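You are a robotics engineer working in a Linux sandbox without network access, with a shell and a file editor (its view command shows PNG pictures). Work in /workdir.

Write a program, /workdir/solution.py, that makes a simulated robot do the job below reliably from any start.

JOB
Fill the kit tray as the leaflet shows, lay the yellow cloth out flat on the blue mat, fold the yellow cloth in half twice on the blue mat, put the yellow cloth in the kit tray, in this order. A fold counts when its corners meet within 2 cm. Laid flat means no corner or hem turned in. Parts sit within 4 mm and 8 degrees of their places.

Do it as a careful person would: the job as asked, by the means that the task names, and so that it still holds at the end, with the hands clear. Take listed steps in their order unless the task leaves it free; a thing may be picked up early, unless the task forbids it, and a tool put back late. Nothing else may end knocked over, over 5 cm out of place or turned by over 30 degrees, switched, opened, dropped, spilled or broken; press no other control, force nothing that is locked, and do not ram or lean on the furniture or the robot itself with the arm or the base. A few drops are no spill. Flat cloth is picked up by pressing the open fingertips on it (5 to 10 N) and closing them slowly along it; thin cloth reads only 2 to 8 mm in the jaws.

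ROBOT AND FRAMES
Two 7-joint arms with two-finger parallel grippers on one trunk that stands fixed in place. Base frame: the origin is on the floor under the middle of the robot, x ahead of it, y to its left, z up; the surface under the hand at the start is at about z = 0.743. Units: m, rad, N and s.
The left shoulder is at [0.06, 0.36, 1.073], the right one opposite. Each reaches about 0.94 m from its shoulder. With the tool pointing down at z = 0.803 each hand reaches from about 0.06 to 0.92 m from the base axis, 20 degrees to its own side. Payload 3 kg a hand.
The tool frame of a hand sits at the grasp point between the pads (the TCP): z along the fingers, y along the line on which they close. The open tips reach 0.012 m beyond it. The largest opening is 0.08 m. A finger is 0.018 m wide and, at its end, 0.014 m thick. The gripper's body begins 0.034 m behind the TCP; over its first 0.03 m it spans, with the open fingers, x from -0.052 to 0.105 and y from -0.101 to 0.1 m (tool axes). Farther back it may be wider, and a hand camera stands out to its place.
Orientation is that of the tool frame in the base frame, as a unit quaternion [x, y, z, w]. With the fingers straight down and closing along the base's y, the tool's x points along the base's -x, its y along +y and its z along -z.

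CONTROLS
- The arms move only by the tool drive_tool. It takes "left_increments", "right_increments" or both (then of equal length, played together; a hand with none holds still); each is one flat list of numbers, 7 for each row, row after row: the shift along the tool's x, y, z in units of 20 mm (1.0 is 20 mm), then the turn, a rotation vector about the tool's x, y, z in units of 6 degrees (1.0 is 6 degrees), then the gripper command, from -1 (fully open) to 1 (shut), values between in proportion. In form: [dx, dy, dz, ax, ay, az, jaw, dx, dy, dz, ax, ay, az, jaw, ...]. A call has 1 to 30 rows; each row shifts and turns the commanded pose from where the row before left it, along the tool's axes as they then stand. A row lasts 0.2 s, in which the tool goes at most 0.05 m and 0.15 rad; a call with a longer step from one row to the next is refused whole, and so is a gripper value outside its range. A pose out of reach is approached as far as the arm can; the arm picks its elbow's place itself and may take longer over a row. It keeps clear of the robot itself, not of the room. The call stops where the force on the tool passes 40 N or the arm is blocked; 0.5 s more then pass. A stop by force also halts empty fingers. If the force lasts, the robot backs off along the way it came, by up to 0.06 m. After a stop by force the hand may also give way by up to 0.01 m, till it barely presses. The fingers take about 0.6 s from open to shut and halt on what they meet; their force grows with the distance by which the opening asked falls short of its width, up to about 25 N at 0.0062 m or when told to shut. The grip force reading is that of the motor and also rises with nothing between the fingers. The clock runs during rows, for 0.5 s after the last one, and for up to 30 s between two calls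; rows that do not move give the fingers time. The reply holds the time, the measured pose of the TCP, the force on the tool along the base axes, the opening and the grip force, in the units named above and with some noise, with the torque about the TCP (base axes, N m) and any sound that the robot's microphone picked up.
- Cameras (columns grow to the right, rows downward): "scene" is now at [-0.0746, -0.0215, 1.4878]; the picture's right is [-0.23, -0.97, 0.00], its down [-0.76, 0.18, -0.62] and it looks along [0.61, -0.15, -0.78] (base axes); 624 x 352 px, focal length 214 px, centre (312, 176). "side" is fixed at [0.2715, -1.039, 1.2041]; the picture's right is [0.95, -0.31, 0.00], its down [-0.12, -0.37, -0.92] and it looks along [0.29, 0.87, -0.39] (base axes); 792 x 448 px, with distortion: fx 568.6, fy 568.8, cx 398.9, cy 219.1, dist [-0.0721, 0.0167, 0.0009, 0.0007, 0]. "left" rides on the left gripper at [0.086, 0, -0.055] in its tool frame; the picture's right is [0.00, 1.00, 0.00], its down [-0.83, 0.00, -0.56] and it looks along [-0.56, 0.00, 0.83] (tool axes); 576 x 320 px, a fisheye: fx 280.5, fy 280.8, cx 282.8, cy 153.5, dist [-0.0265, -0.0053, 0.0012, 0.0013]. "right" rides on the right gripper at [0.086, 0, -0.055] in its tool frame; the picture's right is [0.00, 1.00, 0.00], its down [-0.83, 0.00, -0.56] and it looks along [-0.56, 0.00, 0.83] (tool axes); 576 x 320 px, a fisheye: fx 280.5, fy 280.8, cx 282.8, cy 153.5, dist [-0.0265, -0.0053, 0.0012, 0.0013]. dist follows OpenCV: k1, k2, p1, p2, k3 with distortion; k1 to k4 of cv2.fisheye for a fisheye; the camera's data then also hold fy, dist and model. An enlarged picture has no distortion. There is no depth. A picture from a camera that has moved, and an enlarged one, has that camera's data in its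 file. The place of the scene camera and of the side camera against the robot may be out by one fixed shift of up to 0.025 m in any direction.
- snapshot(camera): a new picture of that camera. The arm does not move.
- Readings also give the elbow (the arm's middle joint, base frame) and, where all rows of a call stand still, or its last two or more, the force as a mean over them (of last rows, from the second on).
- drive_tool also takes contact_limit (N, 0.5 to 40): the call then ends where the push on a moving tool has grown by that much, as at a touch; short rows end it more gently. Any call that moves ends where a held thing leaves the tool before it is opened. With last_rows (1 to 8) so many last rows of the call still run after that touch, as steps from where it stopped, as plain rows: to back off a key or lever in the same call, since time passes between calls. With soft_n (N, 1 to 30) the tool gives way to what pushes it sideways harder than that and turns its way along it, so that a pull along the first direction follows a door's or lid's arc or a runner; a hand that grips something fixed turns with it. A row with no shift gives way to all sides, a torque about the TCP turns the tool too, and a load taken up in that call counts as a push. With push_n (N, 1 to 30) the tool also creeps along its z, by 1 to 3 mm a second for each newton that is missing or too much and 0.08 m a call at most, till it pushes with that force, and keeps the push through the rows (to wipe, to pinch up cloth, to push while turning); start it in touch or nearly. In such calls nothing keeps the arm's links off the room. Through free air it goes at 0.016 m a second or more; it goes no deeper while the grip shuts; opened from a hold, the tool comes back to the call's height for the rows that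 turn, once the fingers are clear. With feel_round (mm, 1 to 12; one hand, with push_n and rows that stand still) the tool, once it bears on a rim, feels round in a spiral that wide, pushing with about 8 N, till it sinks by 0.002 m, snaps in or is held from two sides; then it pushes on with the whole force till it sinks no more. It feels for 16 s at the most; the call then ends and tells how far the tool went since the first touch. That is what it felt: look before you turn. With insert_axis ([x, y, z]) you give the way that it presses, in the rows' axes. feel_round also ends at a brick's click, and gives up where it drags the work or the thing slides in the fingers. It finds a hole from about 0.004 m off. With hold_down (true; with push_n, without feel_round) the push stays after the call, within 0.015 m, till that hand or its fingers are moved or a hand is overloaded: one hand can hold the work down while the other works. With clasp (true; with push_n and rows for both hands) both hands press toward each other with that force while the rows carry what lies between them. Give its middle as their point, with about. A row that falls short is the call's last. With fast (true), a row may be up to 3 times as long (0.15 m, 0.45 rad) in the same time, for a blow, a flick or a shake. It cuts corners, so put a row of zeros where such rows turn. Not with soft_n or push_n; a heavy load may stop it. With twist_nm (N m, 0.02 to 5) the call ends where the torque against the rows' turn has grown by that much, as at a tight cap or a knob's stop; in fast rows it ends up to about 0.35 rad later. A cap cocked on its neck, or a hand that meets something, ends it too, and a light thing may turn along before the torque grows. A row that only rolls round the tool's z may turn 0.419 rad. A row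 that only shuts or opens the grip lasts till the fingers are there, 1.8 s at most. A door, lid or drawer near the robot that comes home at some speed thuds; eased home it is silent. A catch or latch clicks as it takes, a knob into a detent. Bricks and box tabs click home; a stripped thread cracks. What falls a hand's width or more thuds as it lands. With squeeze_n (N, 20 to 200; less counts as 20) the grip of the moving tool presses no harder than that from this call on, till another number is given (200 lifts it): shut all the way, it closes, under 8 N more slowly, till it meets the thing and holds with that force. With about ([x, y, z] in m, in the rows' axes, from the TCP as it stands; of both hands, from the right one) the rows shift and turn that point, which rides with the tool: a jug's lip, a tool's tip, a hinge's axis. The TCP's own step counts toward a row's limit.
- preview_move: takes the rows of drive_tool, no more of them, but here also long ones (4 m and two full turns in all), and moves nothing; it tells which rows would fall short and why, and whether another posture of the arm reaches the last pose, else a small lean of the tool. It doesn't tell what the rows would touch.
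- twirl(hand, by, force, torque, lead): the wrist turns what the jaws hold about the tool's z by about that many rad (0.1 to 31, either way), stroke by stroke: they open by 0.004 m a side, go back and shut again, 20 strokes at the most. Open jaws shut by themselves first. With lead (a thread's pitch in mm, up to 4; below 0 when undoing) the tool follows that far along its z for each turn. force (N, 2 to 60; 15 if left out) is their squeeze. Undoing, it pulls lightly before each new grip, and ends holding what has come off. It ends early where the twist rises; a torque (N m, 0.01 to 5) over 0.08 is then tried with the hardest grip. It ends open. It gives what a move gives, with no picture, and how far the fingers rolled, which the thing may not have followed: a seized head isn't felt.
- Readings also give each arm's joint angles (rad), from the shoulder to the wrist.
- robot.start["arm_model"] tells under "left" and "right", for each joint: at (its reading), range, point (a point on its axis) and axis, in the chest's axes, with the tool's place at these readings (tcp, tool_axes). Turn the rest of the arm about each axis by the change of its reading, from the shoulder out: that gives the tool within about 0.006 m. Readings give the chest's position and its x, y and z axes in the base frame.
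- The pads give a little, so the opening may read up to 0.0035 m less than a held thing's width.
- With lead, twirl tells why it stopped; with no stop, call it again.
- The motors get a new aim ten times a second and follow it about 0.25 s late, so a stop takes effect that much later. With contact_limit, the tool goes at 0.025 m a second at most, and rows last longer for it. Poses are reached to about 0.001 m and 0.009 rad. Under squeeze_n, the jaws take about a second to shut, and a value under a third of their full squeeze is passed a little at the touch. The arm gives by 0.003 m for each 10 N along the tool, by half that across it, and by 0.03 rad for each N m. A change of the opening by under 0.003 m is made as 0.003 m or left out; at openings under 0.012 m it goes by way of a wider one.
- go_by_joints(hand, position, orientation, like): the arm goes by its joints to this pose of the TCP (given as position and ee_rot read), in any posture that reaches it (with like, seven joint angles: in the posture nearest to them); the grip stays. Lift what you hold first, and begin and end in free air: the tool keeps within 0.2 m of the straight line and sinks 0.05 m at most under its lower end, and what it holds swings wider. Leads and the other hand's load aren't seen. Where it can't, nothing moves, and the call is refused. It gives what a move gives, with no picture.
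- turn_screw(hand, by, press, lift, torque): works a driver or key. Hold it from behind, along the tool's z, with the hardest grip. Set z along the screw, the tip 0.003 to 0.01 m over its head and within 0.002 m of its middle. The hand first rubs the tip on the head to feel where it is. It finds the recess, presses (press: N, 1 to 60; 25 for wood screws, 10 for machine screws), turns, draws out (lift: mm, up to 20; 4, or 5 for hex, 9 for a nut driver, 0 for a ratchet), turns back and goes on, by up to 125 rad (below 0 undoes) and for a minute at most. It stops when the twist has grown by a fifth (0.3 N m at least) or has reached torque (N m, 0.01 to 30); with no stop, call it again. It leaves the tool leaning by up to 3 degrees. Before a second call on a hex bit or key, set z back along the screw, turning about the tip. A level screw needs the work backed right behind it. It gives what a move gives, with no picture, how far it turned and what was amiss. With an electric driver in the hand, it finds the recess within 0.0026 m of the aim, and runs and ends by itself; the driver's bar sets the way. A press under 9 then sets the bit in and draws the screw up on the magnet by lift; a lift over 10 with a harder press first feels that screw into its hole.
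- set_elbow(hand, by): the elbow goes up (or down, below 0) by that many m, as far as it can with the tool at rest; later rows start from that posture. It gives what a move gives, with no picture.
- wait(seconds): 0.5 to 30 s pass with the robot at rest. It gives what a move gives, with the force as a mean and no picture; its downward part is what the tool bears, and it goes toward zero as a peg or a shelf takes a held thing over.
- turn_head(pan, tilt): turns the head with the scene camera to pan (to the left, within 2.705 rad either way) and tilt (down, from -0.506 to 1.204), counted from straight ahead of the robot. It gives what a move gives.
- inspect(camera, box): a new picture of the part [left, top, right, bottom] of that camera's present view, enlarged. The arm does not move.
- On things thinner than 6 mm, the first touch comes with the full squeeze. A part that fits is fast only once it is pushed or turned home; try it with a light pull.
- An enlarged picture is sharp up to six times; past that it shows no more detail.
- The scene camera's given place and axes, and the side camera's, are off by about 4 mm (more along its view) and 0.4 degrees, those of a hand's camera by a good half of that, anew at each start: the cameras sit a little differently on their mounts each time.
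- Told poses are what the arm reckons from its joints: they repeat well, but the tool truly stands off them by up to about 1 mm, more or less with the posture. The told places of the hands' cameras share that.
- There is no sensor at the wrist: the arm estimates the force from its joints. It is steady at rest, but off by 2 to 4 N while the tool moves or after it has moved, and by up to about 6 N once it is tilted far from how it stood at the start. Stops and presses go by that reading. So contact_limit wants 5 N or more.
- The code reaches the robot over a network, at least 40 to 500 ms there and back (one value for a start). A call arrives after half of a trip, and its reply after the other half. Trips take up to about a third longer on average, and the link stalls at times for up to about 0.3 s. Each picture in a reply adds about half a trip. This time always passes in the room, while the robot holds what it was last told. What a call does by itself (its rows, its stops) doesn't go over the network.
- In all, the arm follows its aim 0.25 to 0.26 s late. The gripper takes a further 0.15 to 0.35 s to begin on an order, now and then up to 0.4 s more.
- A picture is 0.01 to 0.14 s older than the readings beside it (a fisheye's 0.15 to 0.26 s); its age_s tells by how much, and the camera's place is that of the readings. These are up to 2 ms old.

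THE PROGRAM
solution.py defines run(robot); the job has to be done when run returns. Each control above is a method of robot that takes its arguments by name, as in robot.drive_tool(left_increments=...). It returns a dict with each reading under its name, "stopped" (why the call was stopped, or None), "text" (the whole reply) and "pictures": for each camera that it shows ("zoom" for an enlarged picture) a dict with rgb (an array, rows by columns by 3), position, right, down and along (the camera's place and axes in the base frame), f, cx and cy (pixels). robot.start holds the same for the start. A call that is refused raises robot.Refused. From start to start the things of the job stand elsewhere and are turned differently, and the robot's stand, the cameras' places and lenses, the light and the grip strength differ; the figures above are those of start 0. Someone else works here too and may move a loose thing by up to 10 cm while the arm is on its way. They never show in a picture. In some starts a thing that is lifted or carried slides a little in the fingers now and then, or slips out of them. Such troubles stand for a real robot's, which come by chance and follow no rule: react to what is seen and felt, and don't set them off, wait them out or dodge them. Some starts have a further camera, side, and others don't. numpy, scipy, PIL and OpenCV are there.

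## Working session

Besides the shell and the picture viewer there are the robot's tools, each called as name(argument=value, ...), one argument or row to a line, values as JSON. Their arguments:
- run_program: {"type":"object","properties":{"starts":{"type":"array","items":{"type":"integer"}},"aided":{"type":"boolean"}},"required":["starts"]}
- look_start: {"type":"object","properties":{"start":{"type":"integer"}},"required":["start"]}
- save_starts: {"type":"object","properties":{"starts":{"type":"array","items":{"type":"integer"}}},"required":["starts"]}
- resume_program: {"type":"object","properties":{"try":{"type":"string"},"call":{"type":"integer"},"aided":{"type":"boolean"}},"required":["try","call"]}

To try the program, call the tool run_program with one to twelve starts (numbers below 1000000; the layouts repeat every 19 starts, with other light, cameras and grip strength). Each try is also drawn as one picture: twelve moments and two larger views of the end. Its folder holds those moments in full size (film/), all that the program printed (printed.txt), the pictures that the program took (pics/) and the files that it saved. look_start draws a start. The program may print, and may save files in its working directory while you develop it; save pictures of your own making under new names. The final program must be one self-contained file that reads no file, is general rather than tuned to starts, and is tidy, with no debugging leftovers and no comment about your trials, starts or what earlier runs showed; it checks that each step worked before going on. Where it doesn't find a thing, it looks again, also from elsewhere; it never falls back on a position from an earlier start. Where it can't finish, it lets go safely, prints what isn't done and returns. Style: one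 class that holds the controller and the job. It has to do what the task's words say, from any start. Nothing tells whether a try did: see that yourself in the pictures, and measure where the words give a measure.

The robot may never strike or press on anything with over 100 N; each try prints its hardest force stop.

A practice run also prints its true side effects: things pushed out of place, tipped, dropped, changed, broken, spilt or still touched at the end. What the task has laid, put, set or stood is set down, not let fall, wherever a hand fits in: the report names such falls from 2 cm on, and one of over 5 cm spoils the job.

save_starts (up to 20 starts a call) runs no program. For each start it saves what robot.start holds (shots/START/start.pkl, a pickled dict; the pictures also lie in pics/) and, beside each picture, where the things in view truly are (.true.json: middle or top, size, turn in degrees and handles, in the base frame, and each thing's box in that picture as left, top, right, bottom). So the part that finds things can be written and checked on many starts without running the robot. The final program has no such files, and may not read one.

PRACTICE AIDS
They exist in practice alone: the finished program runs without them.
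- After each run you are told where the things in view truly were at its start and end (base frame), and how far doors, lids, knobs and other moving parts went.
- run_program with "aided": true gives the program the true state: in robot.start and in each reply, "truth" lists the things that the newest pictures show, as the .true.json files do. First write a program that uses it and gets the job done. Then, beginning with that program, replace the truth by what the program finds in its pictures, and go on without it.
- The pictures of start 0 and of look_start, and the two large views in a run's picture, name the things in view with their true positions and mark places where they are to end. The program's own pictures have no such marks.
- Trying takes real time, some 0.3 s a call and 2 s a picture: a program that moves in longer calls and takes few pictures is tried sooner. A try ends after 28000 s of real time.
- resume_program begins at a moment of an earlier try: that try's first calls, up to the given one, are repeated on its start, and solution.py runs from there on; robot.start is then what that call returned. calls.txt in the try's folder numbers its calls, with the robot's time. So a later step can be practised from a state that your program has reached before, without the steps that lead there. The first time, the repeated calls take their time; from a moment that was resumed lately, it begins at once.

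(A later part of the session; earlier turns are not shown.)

View /workdir/dev/m.png

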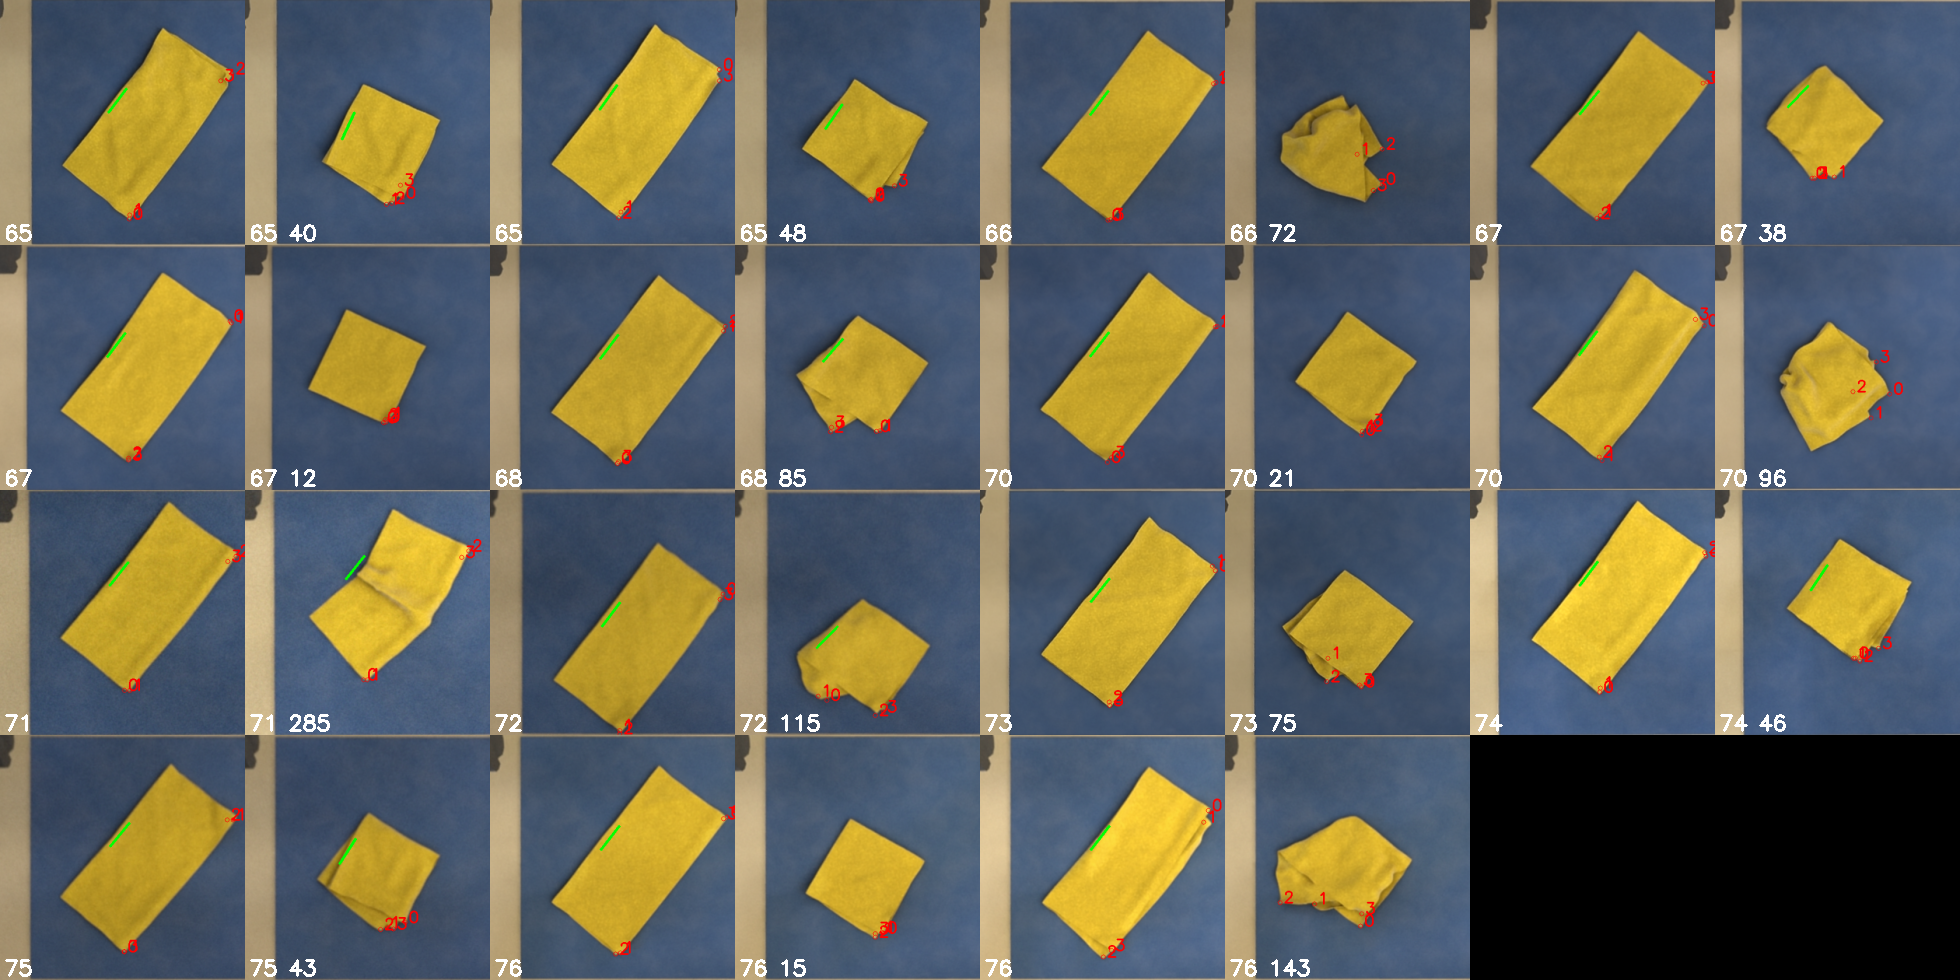

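```bash
cd /workdir/dev; wc -l job.py cloth.py top.py; cat cloth.py
```

```text
  636 job.py
  540 cloth.py
   41 top.py
 1217 total

    # ------------------------------------------------------------------ seeing the cloth

    def outline(self, picture, centre):
        """The cloth's outline as points 2 mm apart, anticlockwise; None where no cloth is seen."""
        grid = self.grid(centre, 0.38, 0.001)
        mask = np.uint8(self.plan(picture, grid, CLOTH_TOP, self.tint(picture['rgb'], 'yellow')) > 0.5)
        mask = cv2.morphologyEx(cv2.morphologyEx(mask, cv2.MORPH_CLOSE, np.ones((3, 3))), cv2.MORPH_OPEN, np.ones((3, 3)))
        contours = cv2.findContours(mask, cv2.RETR_EXTERNAL, cv2.CHAIN_APPROX_NONE)[0]
        cells = max(contours, key=cv2.contourArea)[:, 0] if contours else None
        if cells is None or cv2.contourArea(cells) < 3000:
            return None
        points = grid[cells[:, 1], cells[:, 0]]
        points = sum(np.roll(points, k, axis=0) for k in range(-2, 3)) / 5
        points = np.vstack([points, points[:1]])
        run = np.r_[0, np.cumsum(np.linalg.norm(np.diff(points, axis=0), axis=1))]
        points = np.stack([np.interp(np.arange(0, run[-1], 0.002), run, column) for column in points.T], 1)
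        return points if cv2.contourArea(np.float32(points), True) > 0 else points[::-1]

    def see_cloth(self, hand='right', offset=(0.0, 0.02)):
        spot = self.mat + offset
        return self.outline(self.overview(hand, spot, CLOTH_BOX, 0.52), spot)

    def bend(self, outline, span=12):
        """For each point of the outline: the way into the cloth, and how sharply it turns outward there."""
        ahead, back = (self.unit(np.roll(outline, k, axis=0) - outline) for k in (-span, span))
        inward = self.unit(ahead - back) @ np.array([[0, 1], [-1, 0]])
        return inward, np.sum(inward * ahead, axis=1)

    def tip(self, outline, standing_out):
        """The index of the outline's point that best joins standing out with being sharp."""
        return int(np.argmax(standing_out + 0.04 * self.bend(outline)[1]))

    def corners(self, outline, turn=0):
        """The indices of the points that stand out most to the near right, far right, far left and near left."""
        turn = self.nearest(cv2.minAreaRect(np.float32(outline))[2], turn, 90)
        return [int(np.argmax(outline @ self.heading(turn + angle))) for angle in (-135, -45, 45, 135)]

    def square(self, outline, turn=0):
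        """Where the edges meet at the four corners, and by how much the cloth falls short of each."""
        points, missing = [], []
        for i in self.corners(outline, turn):
            lines = [cv2.fitLine(np.float32(np.roll(outline, -i, axis=0)[part]), cv2.DIST_L1, 0, 1e-5, 1e-3).ravel()
                     for part in (np.s_[18:48], np.s_[-48:-18])]
            ways = np.stack([lines[0][:2], -lines[1][:2]], 1)
            if abs(np.linalg.det(ways)) < 0.5:
                points.append(outline[i])
                missing.append(0.03)
                continue
            point = lines[0][2:] + lines[0][:2] * np.linalg.solve(ways, lines[1][2:] - lines[0][2:])[0]
            out = self.unit(point - outline.mean(axis=0))
            points.append(point)
            missing.append(point @ out - (outline @ out).max())
        return np.array(points), np.array(missing)

    @staticmethod
    def sides(points):
        """The lengths of the right, far, left and near side."""
        return np.linalg.norm(np.roll(points, -1, axis=0) - points, axis=1)

    @staticmethod
    def share(outline):
        """The outline's area as a share of the flat cloth's."""
        return cv2.contourArea(np.float32(outline)) / SIDE ** 2

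    def find_cloth(self, expected=None):
        """The outline, seen from above where it is expected, or else from above the mat and the rest of the table."""
        offsets = [(0, 0.02), (0.08, 0.3), (-0.1, 0.3), (0, -0.3), (0.1, 0.45)]
        for offset in offsets if expected is None else [expected - self.mat, *offsets]:
            for _ in range(2):
                hand = 'left' if offset[1] > 0.17 else 'right'
                self.use(hand)
                outline = self.see_cloth(hand, offset)
                if outline is None:
                    break
                middle = outline.mean(axis=0) - self.mat
                if np.abs(middle - offset).max() < 0.13:
                    return outline
                offset = np.clip(middle, [-0.15, -0.35], [0.12, 0.45])
        raise LookupError('the cloth is not to be seen')

    # ------------------------------------------------------------------ handling the cloth

    @staticmethod
    def farthest(hand, y, z):
        """The greatest x that the hand reaches with its fingers down."""
        radius = np.sqrt(0.719 ** 2 - (z - 0.863) ** 2) + 0.07
        return SHOULDER[hand][0] + np.sqrt(max(radius ** 2 - (y - SHOULDER[hand][1]) ** 2, 0))

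    def clear(self, hand, spots):
        """For each spot, whether the hand can pinch there: within its reach, on the table and off the tray."""
        return ((np.linalg.norm(spots - SHOULDER[hand], axis=-1) < 0.78) & (spots[..., 0] > self.mat[0] - 0.215)
                & ((np.abs(spots - self.tray) - np.array(TRAY_SIDES) / 2).max(axis=-1) > 0.06))

    def holds_cloth(self, *hands):
        return all(self.opening[hand] == 0 and 0.0008 < self.width(hand) < 0.014 for hand in hands)

    def pair(self, middle, apart, z, direction=90):
        """A leg for both hands side by side; direction is the way from the right one to the left one."""
        half = self.heading(direction) * apart / 2
        reversed_ = self.heading(self.aim['right'][1][0]) @ (self.aim['left'][0] - self.aim['right'][0])[:2] < 0
        return {'left': dict(at=[*middle + half, z], yaw=direction - 180, roll=0),
                'right': dict(at=[*middle - half, z], yaw=direction - 180 * reversed_, roll=0)}

    def across(self, right, left, *jaws):
        """Grips for both hands at these spots, with the jaws closing across the line between them."""
        direction = self.nearest(self.angle(left - right), 90, 360)
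        return {'left': (left, direction - 180, jaws[-1]), 'right': (right, direction - 180 * (direction > 150), jaws[0])}

    def apart(self):
        return float(np.linalg.norm(self.aim['left'][0] - self.aim['right'][0]))

    def touch(self, grips, high=(0, 0)):
        """Brings the fingertips down to just above the cloth.

        grips gives each hand its spot, yaw and opening; the hands roll by as many degrees as high is long,
        lifting the finger that stands toward it.
        """
        def leg(rise, least=0.0):
            return {hand: dict(at=[*spot + max(least - half, 0) * self.unit(spot - middle),
                                   TOUCH - MAT + self.floor(spot) + rise],
                               yaw=yaw, pitch=0, roll=self.heading(yaw + 90) @ high, jaws=jaws)
                    for hand, (spot, yaw, jaws) in grips.items()}

        spots = np.array([grip[0] for grip in grips.values()])
        middle, half = spots.mean(axis=0), np.linalg.norm(spots[0] - spots[-1]) / 2
        for hand, wish in leg(0.15, 0.15).items():
            if abs(self.state[hand + '_joint angles'][2]) > 0.65:
                self.travel(hand, wish)
        return self.move({hand: self.raised(hand, 0.84) for hand in grips}, leg(0.13, 0.15), leg(0.04),
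                         dict(leg(0.012), step=0.015), dict(leg(0.0025), step=0.004), step=0.05)

    def clench(self, hands, shift=(0, 0)):
        """Takes the load off the fingertips, shuts them on the ridge between them and tells whether they hold it."""
        self.move({hand: dict(at=self.aim[hand][0] + [0, 0, 0.001]) for hand in hands},
                  {hand: dict(jaws=0.0) for hand in hands},
                  {hand: dict(at=self.aim[hand][0] + [*shift, 0.001]) for hand in hands}, rest=3)
        jammed = [hand for hand in hands if self.width(hand) > 0.006]
        if jammed:
            print('jam', [self.width(hand) for hand in hands])
            self.move({hand: dict(jaws=self.width(hand) + 0.004) for hand in jammed})
            self.move({hand: dict(jaws=0.0) for hand in jammed})
        return self.holds_cloth(*hands)

    def pinch(self, grips, left_open=0.014):
        """Presses the open fingertips on the cloth, closes them slowly along it and lifts the ridge a little."""
        if not self.touch(grips):
            return False
        self.move({**{hand: {} for hand in grips}, 'rows': 5},
                  {**{hand: dict(jaws=left_open) for hand in grips}, 'rows': 5}, rest=3, push_n=9)
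        self.clench(grips)
        self.move({hand: self.raised(hand, TOUCH + 0.03) for hand in grips}, step=0.015)
        return self.holds_cloth(*grips)

    def bite(self, grips, inward, force=7):
        """Holds the cloth down with one finger at each spot and pushes its edge up against that one with the other.

        The hand follows the closing jaws so that the holding finger stays put, and all layers rise together.
        """
        def leg(rows, behind, opening):
            return {**{hand: dict(at=[*spot - behind / 2 * inward, self.aim[hand][0][2]], jaws=opening)
                       for hand, (spot, _, _) in grips.items()}, 'rows': rows}

        jaws, last = grips['right'][2], 0.014
        if not self.touch({hand: (spot - inward * jaws / 2, yaw, jaws) for hand, (spot, yaw, _) in grips.items()},
                          1.2 * inward):
            return False
        rows = int((jaws - last) / 0.0033)
        each = (jaws - last) / rows
        self.move(leg(5, jaws, jaws), leg(1, jaws, jaws - each), leg(rows - 1, last + each, last), leg(1, last, last),
                  rest=2, push_n=force)
        return self.clench(grips, 0.005 * inward)

    def land(self, hands, forward, layers, jaws=0.05):
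        """Opens the jaws and strokes the upright edge forward and down with the rear finger of each hand."""
        spots = {hand: self.aim[hand][0][:2] for hand in hands}

        def leg(ahead, rise, **opening):
            return {hand: dict(at=[*spot + ahead * forward, TOUCH + layers * LAYER + rise], **opening)
                    for hand, spot in spots.items()}

        self.move(leg(0, 0.003), dict(leg(0, 0.003, jaws=jaws), rows=1), dict(leg(0, 0.003), rows=3), leg(0.005, 0),
                  *[leg(jaws / 2 + ahead, rise) for ahead, rise in STROKE], step=0.005)
        self.move({**{hand: {} for hand in spots}, 'rows': 6}, push_n=5)
        self.move({hand: self.raised(hand, 0.9) for hand in spots}, step=0.03)

    def pinch_edge(self, hand, outline, i, inset, yaw=None):
        """Pinches the cloth at a point of its outline; where that takes nothing, farther in."""
        inward = self.bend(outline)[0][i]
        yaw = self.nearest(self.angle(inward) + 90, EASY_YAW[hand] if yaw is None else yaw)
        return any(self.pinch({hand: (outline[i] + (inset + deeper) * inward, yaw, PLEAT + deeper)})
                   for deeper in (0, 0.016, 0.03))

    def release(self, *hands, jaws=0.04):
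        self.move({hand: dict(jaws=jaws) for hand in hands}, rest=1)
        self.move({hand: self.raised(hand, 0.85) for hand in hands}, step=0.025)

    def put_down(self):
        """Lowers what the hands hold onto the mat, opens them and takes them apart."""
        holding = [hand for hand in HANDS if self.holds_cloth(hand)]
        if len(holding) == 1 and self.aim[holding[0]][0][2] > 0.83:
            self.use(holding[0])
            self.move({holding[0]: dict(at=[*self.mat + [-0.03, -0.02], 0.95])},
                      {holding[0]: dict(at=[*self.mat + [-0.03, 0.13], 0.82])})
        low = {hand: dict(at=[*self.aim[hand][0][:2], 0.775]) for hand in holding if self.aim[hand][0][2] > 0.776}
        if low:
            self.move(low, step=0.02, contact_limit=12)
        if holding or min(self.aim[hand][0][2] for hand in HANDS) < 0.84:
            self.release(*HANDS)
        self.part()

    def part(self):
        """Takes hands that stand close together up and away from each other."""
        for _ in range(3):
            if self.apart() > 0.25:
                return
            away = 0.07 * self.unit(self.aim['left'][0] - self.aim['right'][0])
            if self.move({hand: self.raised(hand, 0.83) for hand in HANDS},
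                         {hand: dict(at=np.add(self.raised(hand, 0.87)['at'], sign * away), pitch=0)
                          for hand, sign in zip(HANDS, (1, -1))}, step=0.05):
                return
            for hand, side in zip(HANDS, (1, -1)):
                self.call('set_elbow', hand=hand, by=0.3)
                self.move({hand: dict(at=self.aim[hand][0] + [0, 0.04 * side, 0.01])})

    def swing(self, legs):
        """Swings the hanging cloth out behind the hands and lays it down after them, so that nothing tucks under."""
        if not self.move(legs[0], step=0.05, rest=3):
            return False
        self.move(*[dict(leg, rows=1) for leg in legs[1:]], fast=True)
        for hand in legs[0]:
            if abs(self.state[hand + '_joint angles'][2]) > 0.8:
                self.call('set_elbow', hand=hand, by=0.3)
        return self.holds_cloth(*legs[0])

    def trail(self):
        """Lets the cloth hang from the left hand and lays it out at full length, to the left."""
        self.use('left')
        y = max(self.mat[1] - 0.15, -0.17)
        x = np.clip(self.mat[0] - 0.03, 0.46, self.farthest('left', y, TOUCH + TRAIL[0][1]))
        self.move({'left': self.raised('left', 0.95)}, step=0.05)
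        return self.swing([{'left': dict(at=[x, y + along, TOUCH + rise], yaw=-90)} for along, rise in TRAIL])

    def lay(self, end, apart, length, direction=90, way=1):
        """Lays down what hangs by this length between the hands, so that they arrive at the end."""
        forward = way * self.heading(direction - 90)
        return self.swing([self.pair(end - back * length * forward, apart, TOUCH + max(rise * length, 0.009), direction)
                           for back, rise in SWING])

    def spread(self, end, widest, length=0.29, way=1):
        """Lets the cloth hang between both hands, as taut as it gets up to the widest, and lays it down along x."""
        top = TOUCH + length
        far = min(self.farthest('left', end[1] + widest / 2, top), self.farthest('right', end[1] - widest / 2, top))
        end = np.array([min(end[0], far + 0.03 if way > 0 else far - length), end[1]])
        start, apart = end - [way * SWING[0][0] * length, 0], min(self.apart(), widest)
        left = self.aim['left'][0][:2]
        direction = self.nearest(self.angle(left - self.aim['right'][0][:2]), 90, 360)
        rise = [self.pair(left - self.apart() / 2 * self.heading(turn), self.apart(), z, turn)
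                for turn, z in zip(np.linspace(direction, min(direction, 105), 4), (0.78, 0.81, 0.85, 0.9))]
        if not self.move(*rise, self.pair(start, apart, top)):
            return False
        taut = not self.move(self.pair(start, widest, top), step=0.003, rest=1, contact_limit=5)
< truncated lines 268-291 >
...(self, outline):
        """Hangs the cloth by one tip after the other till its length shows that the left hand has a corner."""
        askew = sum(np.abs(self.bend(outline, span)[1] - np.sqrt(0.5)) for span in (4, 12, 40))
        i = int(np.argmax(np.linalg.norm(outline - outline.mean(axis=0), axis=1) - askew + 9 * self.clear('left', outline)))
        for needed, inset in ((0.31, 0.027), (0.305, 0.027), (0.3, 0.027), (0.29, 0.048), (0.29, 0.027), (0.27, 0.027)):
            if not self.holds_cloth('left'):
                self.use('left')
                if not self.pinch_edge('left', outline, i, inset):
                    return None
            if not self.trail():
                return None
            outline = self.see_cloth(offset=(self.position('left')[0], 0.06) - self.mat)
            i, reach = self.far_tip(outline)
            print('length', reach[i])
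            if reach[i] > needed:
                return outline
            self.release('left')
        return None

    def unfold(self, outline):
        """Stretches the cloth from corner to corner, so that a third corner shows, and spreads it by that one."""
        outline = self.take_corner(outline)
        if outline is None:
            return False
        i, reach = self.far_tip(outline)
        j = max((i + 45) % len(outline), (i - 45) % len(outline), key=lambda j: reach[j])
        if not (self.pinch_edge('right', outline, j, 0.016) and self.spread(
                np.maximum(self.mat + [-0.1, 0.06], [0.42, -1]), min(self.apart() + 0.05, 0.35), 0.26, -1)):
            return False
        self.release('right')
        outline = self.see_cloth(offset=(-0.04, 0.0))
        i, held = self.tip(outline, outline[:, 0]), self.position('left')[:2]
        j = min((i + 20) % len(outline), (i - 20) % len(outline), key=lambda j: np.linalg.norm(outline[j] - held))
        direction = self.nearest(self.angle(held - outline[j]), 90, 360)
        if np.linalg.norm(held - outline[j]) < 0.14 or not 40 < direction < 180:
            return False
        self.move({'left': dict(yaw=min(direction, 155) - 180)})
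        return (self.pinch_edge('right', outline, j, 0.016, min(direction, 155))
                and self.lay_out(min(self.apart() + 0.04, 0.24), 0.02))

    def lay_out(self, widest, aside=0.0):
        """Spreads the cloth on the mat by the hem that the hands hold, and strokes that hem flat."""
        end = self.mat + [np.interp(self.mat[0], [0.46, 0.66], [0.14, 0.08]), aside]
        if not self.spread(end, widest):
            return False
        self.land(HANDS, self.heading(0), 1)
        return True

    def hem_grips(self, outline, side):
        """Grips a little way in from the ends of a side (right, far, left, near), and the way into the cloth."""
        left, right = np.roll(self.corners(outline), -side)[:2]
        inward = self.heading(self.angle(outline[right] - outline[left]) + 90)
        spots = [outline[i % len(outline)] + BITE * inward for i in (right - 12, left + 12)]
        return self.across(*spots, BITE + 0.013), inward

    def hem_in_reach(self, outline, side):
        grips, inward = self.hem_grips(outline, side)
        return abs(self.angle(inward)) < 67 and all(self.clear(hand, grip[0]) for hand, grip in grips.items())

    def best_hem(self, outline):
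        """The side that is most like a whole hem with both its corners, or None."""
        scores = {}
        for side in range(4):
            first, last = np.roll(self.corners(outline), -side)[:2]
            edge = np.roll(outline, -first, axis=0)[:(last - first) % len(outline) + 1] - outline[first]
            length, bow = np.linalg.norm(edge[-1]), np.abs(edge @ self.heading(self.angle(edge[-1]) + 90)).max()
            if 0.22 < length < 0.33 and bow < 0.035:
                scores[side] = min(length, 0.28) - 0.5 * bow + 0.02 * self.hem_in_reach(outline, side) - 0.01 * (side == 1)
        print('hems', {k: round(float(v), 3) for k, v in scores.items()})
        return max(scores, key=scores.get) if scores and self.share(outline) > 0.57 else None

    def spin(self, outline, side):
        """Presses on the middle of the cloth and slides it round on the mat till that side is the near one."""
        turn = -self.angle(self.hem_grips(outline, side)[1])
        self.use('right')
        if self.touch({'right': (outline.mean(axis=0), 30 - turn / 2, 0.08)}):
            middle = self.mat + [np.interp(self.mat[0], [0.46, 0.66], [0.03, -0.01]), 0.01]
            self.move({'right': {}, 'rows': 4},
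                      {'right': dict(at=[*middle, self.aim['right'][0][2]], yaw=30 + turn / 2)}, step=0.01, push_n=5)
        self.move({'right': self.raised('right', 0.83)})

    def turn_over(self, outline, side):
        """Lifts the cloth by a hem and spreads it again; where the hands cannot take that hem, it is brought round."""
        if self.hem_in_reach(outline, side) and self.bite(*self.hem_grips(outline, side)):
            self.lay_out(min(self.apart() + 0.015, 0.25))
        else:
            self.put_down()
            self.spin(outline, side)

    def unroll(self, outline, k):
        """Pushes a corner that lies turned in on top up and over with a fingertip, and presses it down."""
        points, missing = self.square(outline)
        out, flap = self.unit(points[k] - points.mean(axis=0)), max(missing[k], 0.022)
        hand = HANDS[k < 2]
        self.use(hand)
        yaw = self.nearest(self.angle(out), EASY_YAW[hand])
        if self.touch({hand: (points[k] - (2 * flap + 0.03) * out, yaw, 0.0)}):
            self.move(*[{hand: dict(at=[*points[k] - (inside * flap + 0.009) * out, TOUCH + rise * flap])}
                        for inside, rise in UNROLL], step=0.004)
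            self.move({hand: {}, 'rows': 5}, push_n=6)
        self.move({hand: self.raised(hand, 0.83)})

    def smooth(self, outline, side):
        """Presses on the two far or near corners and draws them outward and apart."""
        right, left = self.square(outline)[0][[1, 2] if side > 0 else [0, 3]]
        direction, inset = self.angle(left - right), 0.02
        along, out = self.heading(direction), self.heading(direction - 90 * side)
        if self.touch(self.across(right + inset * (along - out), left - inset * (along + out), 0.0)):
            middle, z, wide = (left + right) / 2, self.aim['left'][0][2], SIDE - inset - 0.004
            self.move({'left': {}, 'right': {}, 'rows': 5}, self.pair(middle, (self.apart() + wide) / 2, z, direction),
                      self.pair(middle, wide, z, direction), step=0.005, push_n=6)
        self.move({hand: self.raised(hand, 0.83) for hand in HANDS})

    def on_mat(self, outline):
        return bool(np.all(np.abs(outline - self.mat) < np.array(MAT_SIDES) / 2))

    def flatness(self, outline):
        """The least of the cloth's sides and diagonals, as a share of what it should be; 0 if a part is turned in."""
        points = outline[self.corners(outline)]
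        missing = self.square(outline)[1]
        diagonals = np.linalg.norm(points[:2] - points[2:], axis=1)
        print('missing', np.round(missing * 1000), 'sides', np.round(self.sides(points) * 1000), np.round(diagonals * 1000))
        if not self.on_mat(outline) or self.share(outline) < 0.89 or missing.max() >= 0.01:
            return 0.0
        return min(self.sides(points).min(), diagonals.min() / np.sqrt(2)) / SIDE

    def lay_flat(self):
        """Works on the cloth till it lies flat on the mat, and gives its outline."""
        tried, turns = set(), 0
        for _ in range(60):
            outline = self.find_cloth()
            flatness, (points, missing) = self.flatness(outline), self.square(outline)
            nearly = self.on_mat(outline) and self.share(outline) > 0.85 and self.sides(points).min() > 0.266
            to_do = [('corner', k) for k in range(4) if missing[k] >= 0.01]
            if len([k for _, k in to_do if k in (1, 2)]) == 0:
                to_do += [('hem', -1), ('hem', 1)]
            to_do = [step for step in to_do if nearly and step not in tried]
            if flatness > (0.945 if to_do else 0.92):
                return outline
            if to_do:
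                tried.add(to_do[0])
                (self.unroll if to_do[0][0] == 'corner' else self.smooth)(outline, to_do[0][1])
                continue
            tried.clear()
            side = self.best_hem(outline)
            if side is not None and turns < (8 if self.share(outline) > 0.78 else 4):
                turns += 1
                self.turn_over(outline, side)
            elif self.clear('left', outline).mean() > 0.25:
                turns = 0
                self.unfold(outline)
            else:
                self.fetch(outline)
            self.put_down()
        raise LookupError('the cloth could not be laid flat')

    # ------------------------------------------------------------------ folding and stowing

    def is_folded(self, outline, folds):
        """Whether the outline is that of the cloth after so many folds with corners that meet."""
        width, length = sorted(cv2.minAreaRect(np.float32(outline))[1])
        full = self.share(outline) * SIDE ** 2 / (width * length)
        print('folded', folds, round(width, 4), round(length, 4), round(full, 3), np.round(self.square(outline)[1] * 1000), np.round(self.sides(self.square(outline)[0]) * 1000))
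        return 0.135 < width < 0.162 and full > 0.88 and (0.275 < length < 0.312 if folds == 1 else length < 0.165)

    def drape(self, hands, end, forward, turn, path=DRAPE):
        """Lifts the cloth by its fold till it hangs free, turns it, and draws it down so that it trails behind."""
        start = {hand: (self.aim[hand][0][:2], self.aim[hand][1][0]) for hand in hands}
        middle = np.mean([spot for spot, _ in start.values()], axis=0)

        def leg(place, rise, share=1.0):
            return {hand: dict(at=[*place + np.linalg.norm(spot - middle) * self.heading(
                self.angle(spot - middle) + share * turn), TOUCH + rise], yaw=yaw + share * turn, roll=0)
                for hand, (spot, yaw) in start.items()}

        first, top = end - path[0][0] * forward, path[0][1]
        self.move(*[leg(middle + share * (first - middle), top, share) for share in np.linspace(0, 1, 4)], step=0.03, rest=2)
        self.debug('up')
        if self.holds_cloth(*hands):
            self.move(*[leg(end - back * forward, rise) for back, rise in path[1:]])
            self.debug('down')
        return self.holds_cloth(*hands)

    def first_fold(self, outline):
        """Pinches the flat cloth along its middle line with both hands, so that its halves come to hang face to face."""
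        near_right, far_right, far_left, near_left = self.square(outline)[0]
        right, left = (near_right + far_right) / 2, (near_left + far_left) / 2
        along, forward = self.unit(left - right), self.heading(STRIP_TURN + 90)
        if self.pinch(self.across(right + EDGE * along, left - EDGE * along, 0.05), 0.018):
            end = np.array([np.clip(self.mat[0], 0.49, 0.62), self.mat[1]]) + 0.05 * forward
            if self.drape(HANDS, end, forward, STRIP_TURN + 180 - self.angle(along)):
                self.land(HANDS, forward, 2)

    def second_fold(self, outline):
        """Does the same across the strip. A pinch takes both layers only at the closed side, so the left hand
        lifts that till they stand as one arch, and the right hand takes the arch at the open side."""
        near_right, far_right, far_left, near_left = self.square(outline, STRIP_TURN)[0]
        forward = self.unit(far_right + far_left - near_right - near_left)
        direction = self.angle(forward) + 90
        along = self.heading(direction)
        spot = (near_left + far_left) / 2 - EDGE * along

        def place(back, rise, **more):
            return dict(at=[*spot - back * along, TOUCH + rise], **more)

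        self.travel('right', place(0.24, 0.17, yaw=direction, pitch=15, jaws=SCOOP[1]))
        if not (self.pinch({'left': (spot, direction - 180, 0.05)}, 0.018) and self.move(
                {'left': place(0.005, SCOOP[0], pitch=12), 'right': place(0.15, 0.07, yaw=direction, pitch=15, roll=0)},
                {'right': place(0.122, 0.035)}, dict({'right': place(0.122, SCOOP[2])}, step=0.008), step=0.02, rest=1)):
            return
        self.debug('in')
        self.move({'right': dict(jaws=0.0), 'rows': 8}, rest=3)
        self.debug('shut')
        self.move({'left': place(0.005, 0.08, pitch=0), 'right': place(0.13, 0.078, pitch=0)}, step=0.015)
        end = np.array([np.clip(self.mat[0] + 0.03, 0.53, 0.62), max(self.mat[1], -0.14)])
        if self.holds_cloth(*HANDS) and self.drape(HANDS, end, forward, 0):
            self.land(HANDS, forward, 4)

    def stow(self, outline):
        """Takes the folded cloth by its closed edge and draws it over the rim into the tray."""
        self.find_tray()
        far_right, far_left = self.square(outline, STRIP_TURN)[0][1:3]
        yaw = self.angle(far_left - far_right)
        inward, forward = self.heading(yaw + 90), self.heading(self.tray_turn - 90)
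        if not self.bite({'right': ((far_right + far_left) / 2 + NIP * inward, yaw, NIP + 0.011)}, inward, 6):
            return
        self.move({'right': dict(self.raised('right', TOUCH + 0.008), roll=0)}, step=0.004)
        end = self.tray + CLOTH_PLACE * self.heading(self.tray_turn) + 0.047 * forward
        if self.drape(['right'], end, forward, self.tray_turn - yaw, OVER_RIM):
            self.move({'right': dict(jaws=0.05)}, {'right': dict(at=[*end + 0.007 * forward, TOUCH + 0.008])}, step=0.005)
            self.move({'right': self.raised('right', 0.85)}, step=0.02)

    def in_tray(self, points):
        """The points' offsets from the middle of the tray's free part, ahead and to the left."""
        axes = np.stack([self.heading(self.tray_turn), self.heading(self.tray_turn + 90)], 1)
        return (points - self.tray) @ axes - [CLOTH_PLACE, 0]

    def fold_and_stow(self, outline):
        """Takes the flat cloth through both folds into the tray; a step that left it as it was is tried again."""
        steps, done = (self.first_fold, self.second_fold, self.stow), 0
        for _ in range(6):
            steps[done](outline)
            self.put_down()
            outline = self.find_cloth(self.tray + [CLOTH_PLACE, 0] if done == 2 else None)
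            if done == 2 and np.abs(self.in_tray(outline)).max() < FREE + 0.004:
                return self.is_folded(outline, 3)
            if self.on_mat(outline) and done < 2 and self.is_folded(outline, done + 1):
                done += 1
            elif not (done and self.on_mat(outline) and self.is_folded(outline, done)):
                break
        return False

    def pack_cloth(self):
        if not any(self.fold_and_stow(self.lay_flat()) for _ in range(8)):
            raise LookupError('the cloth did not stay folded')
```

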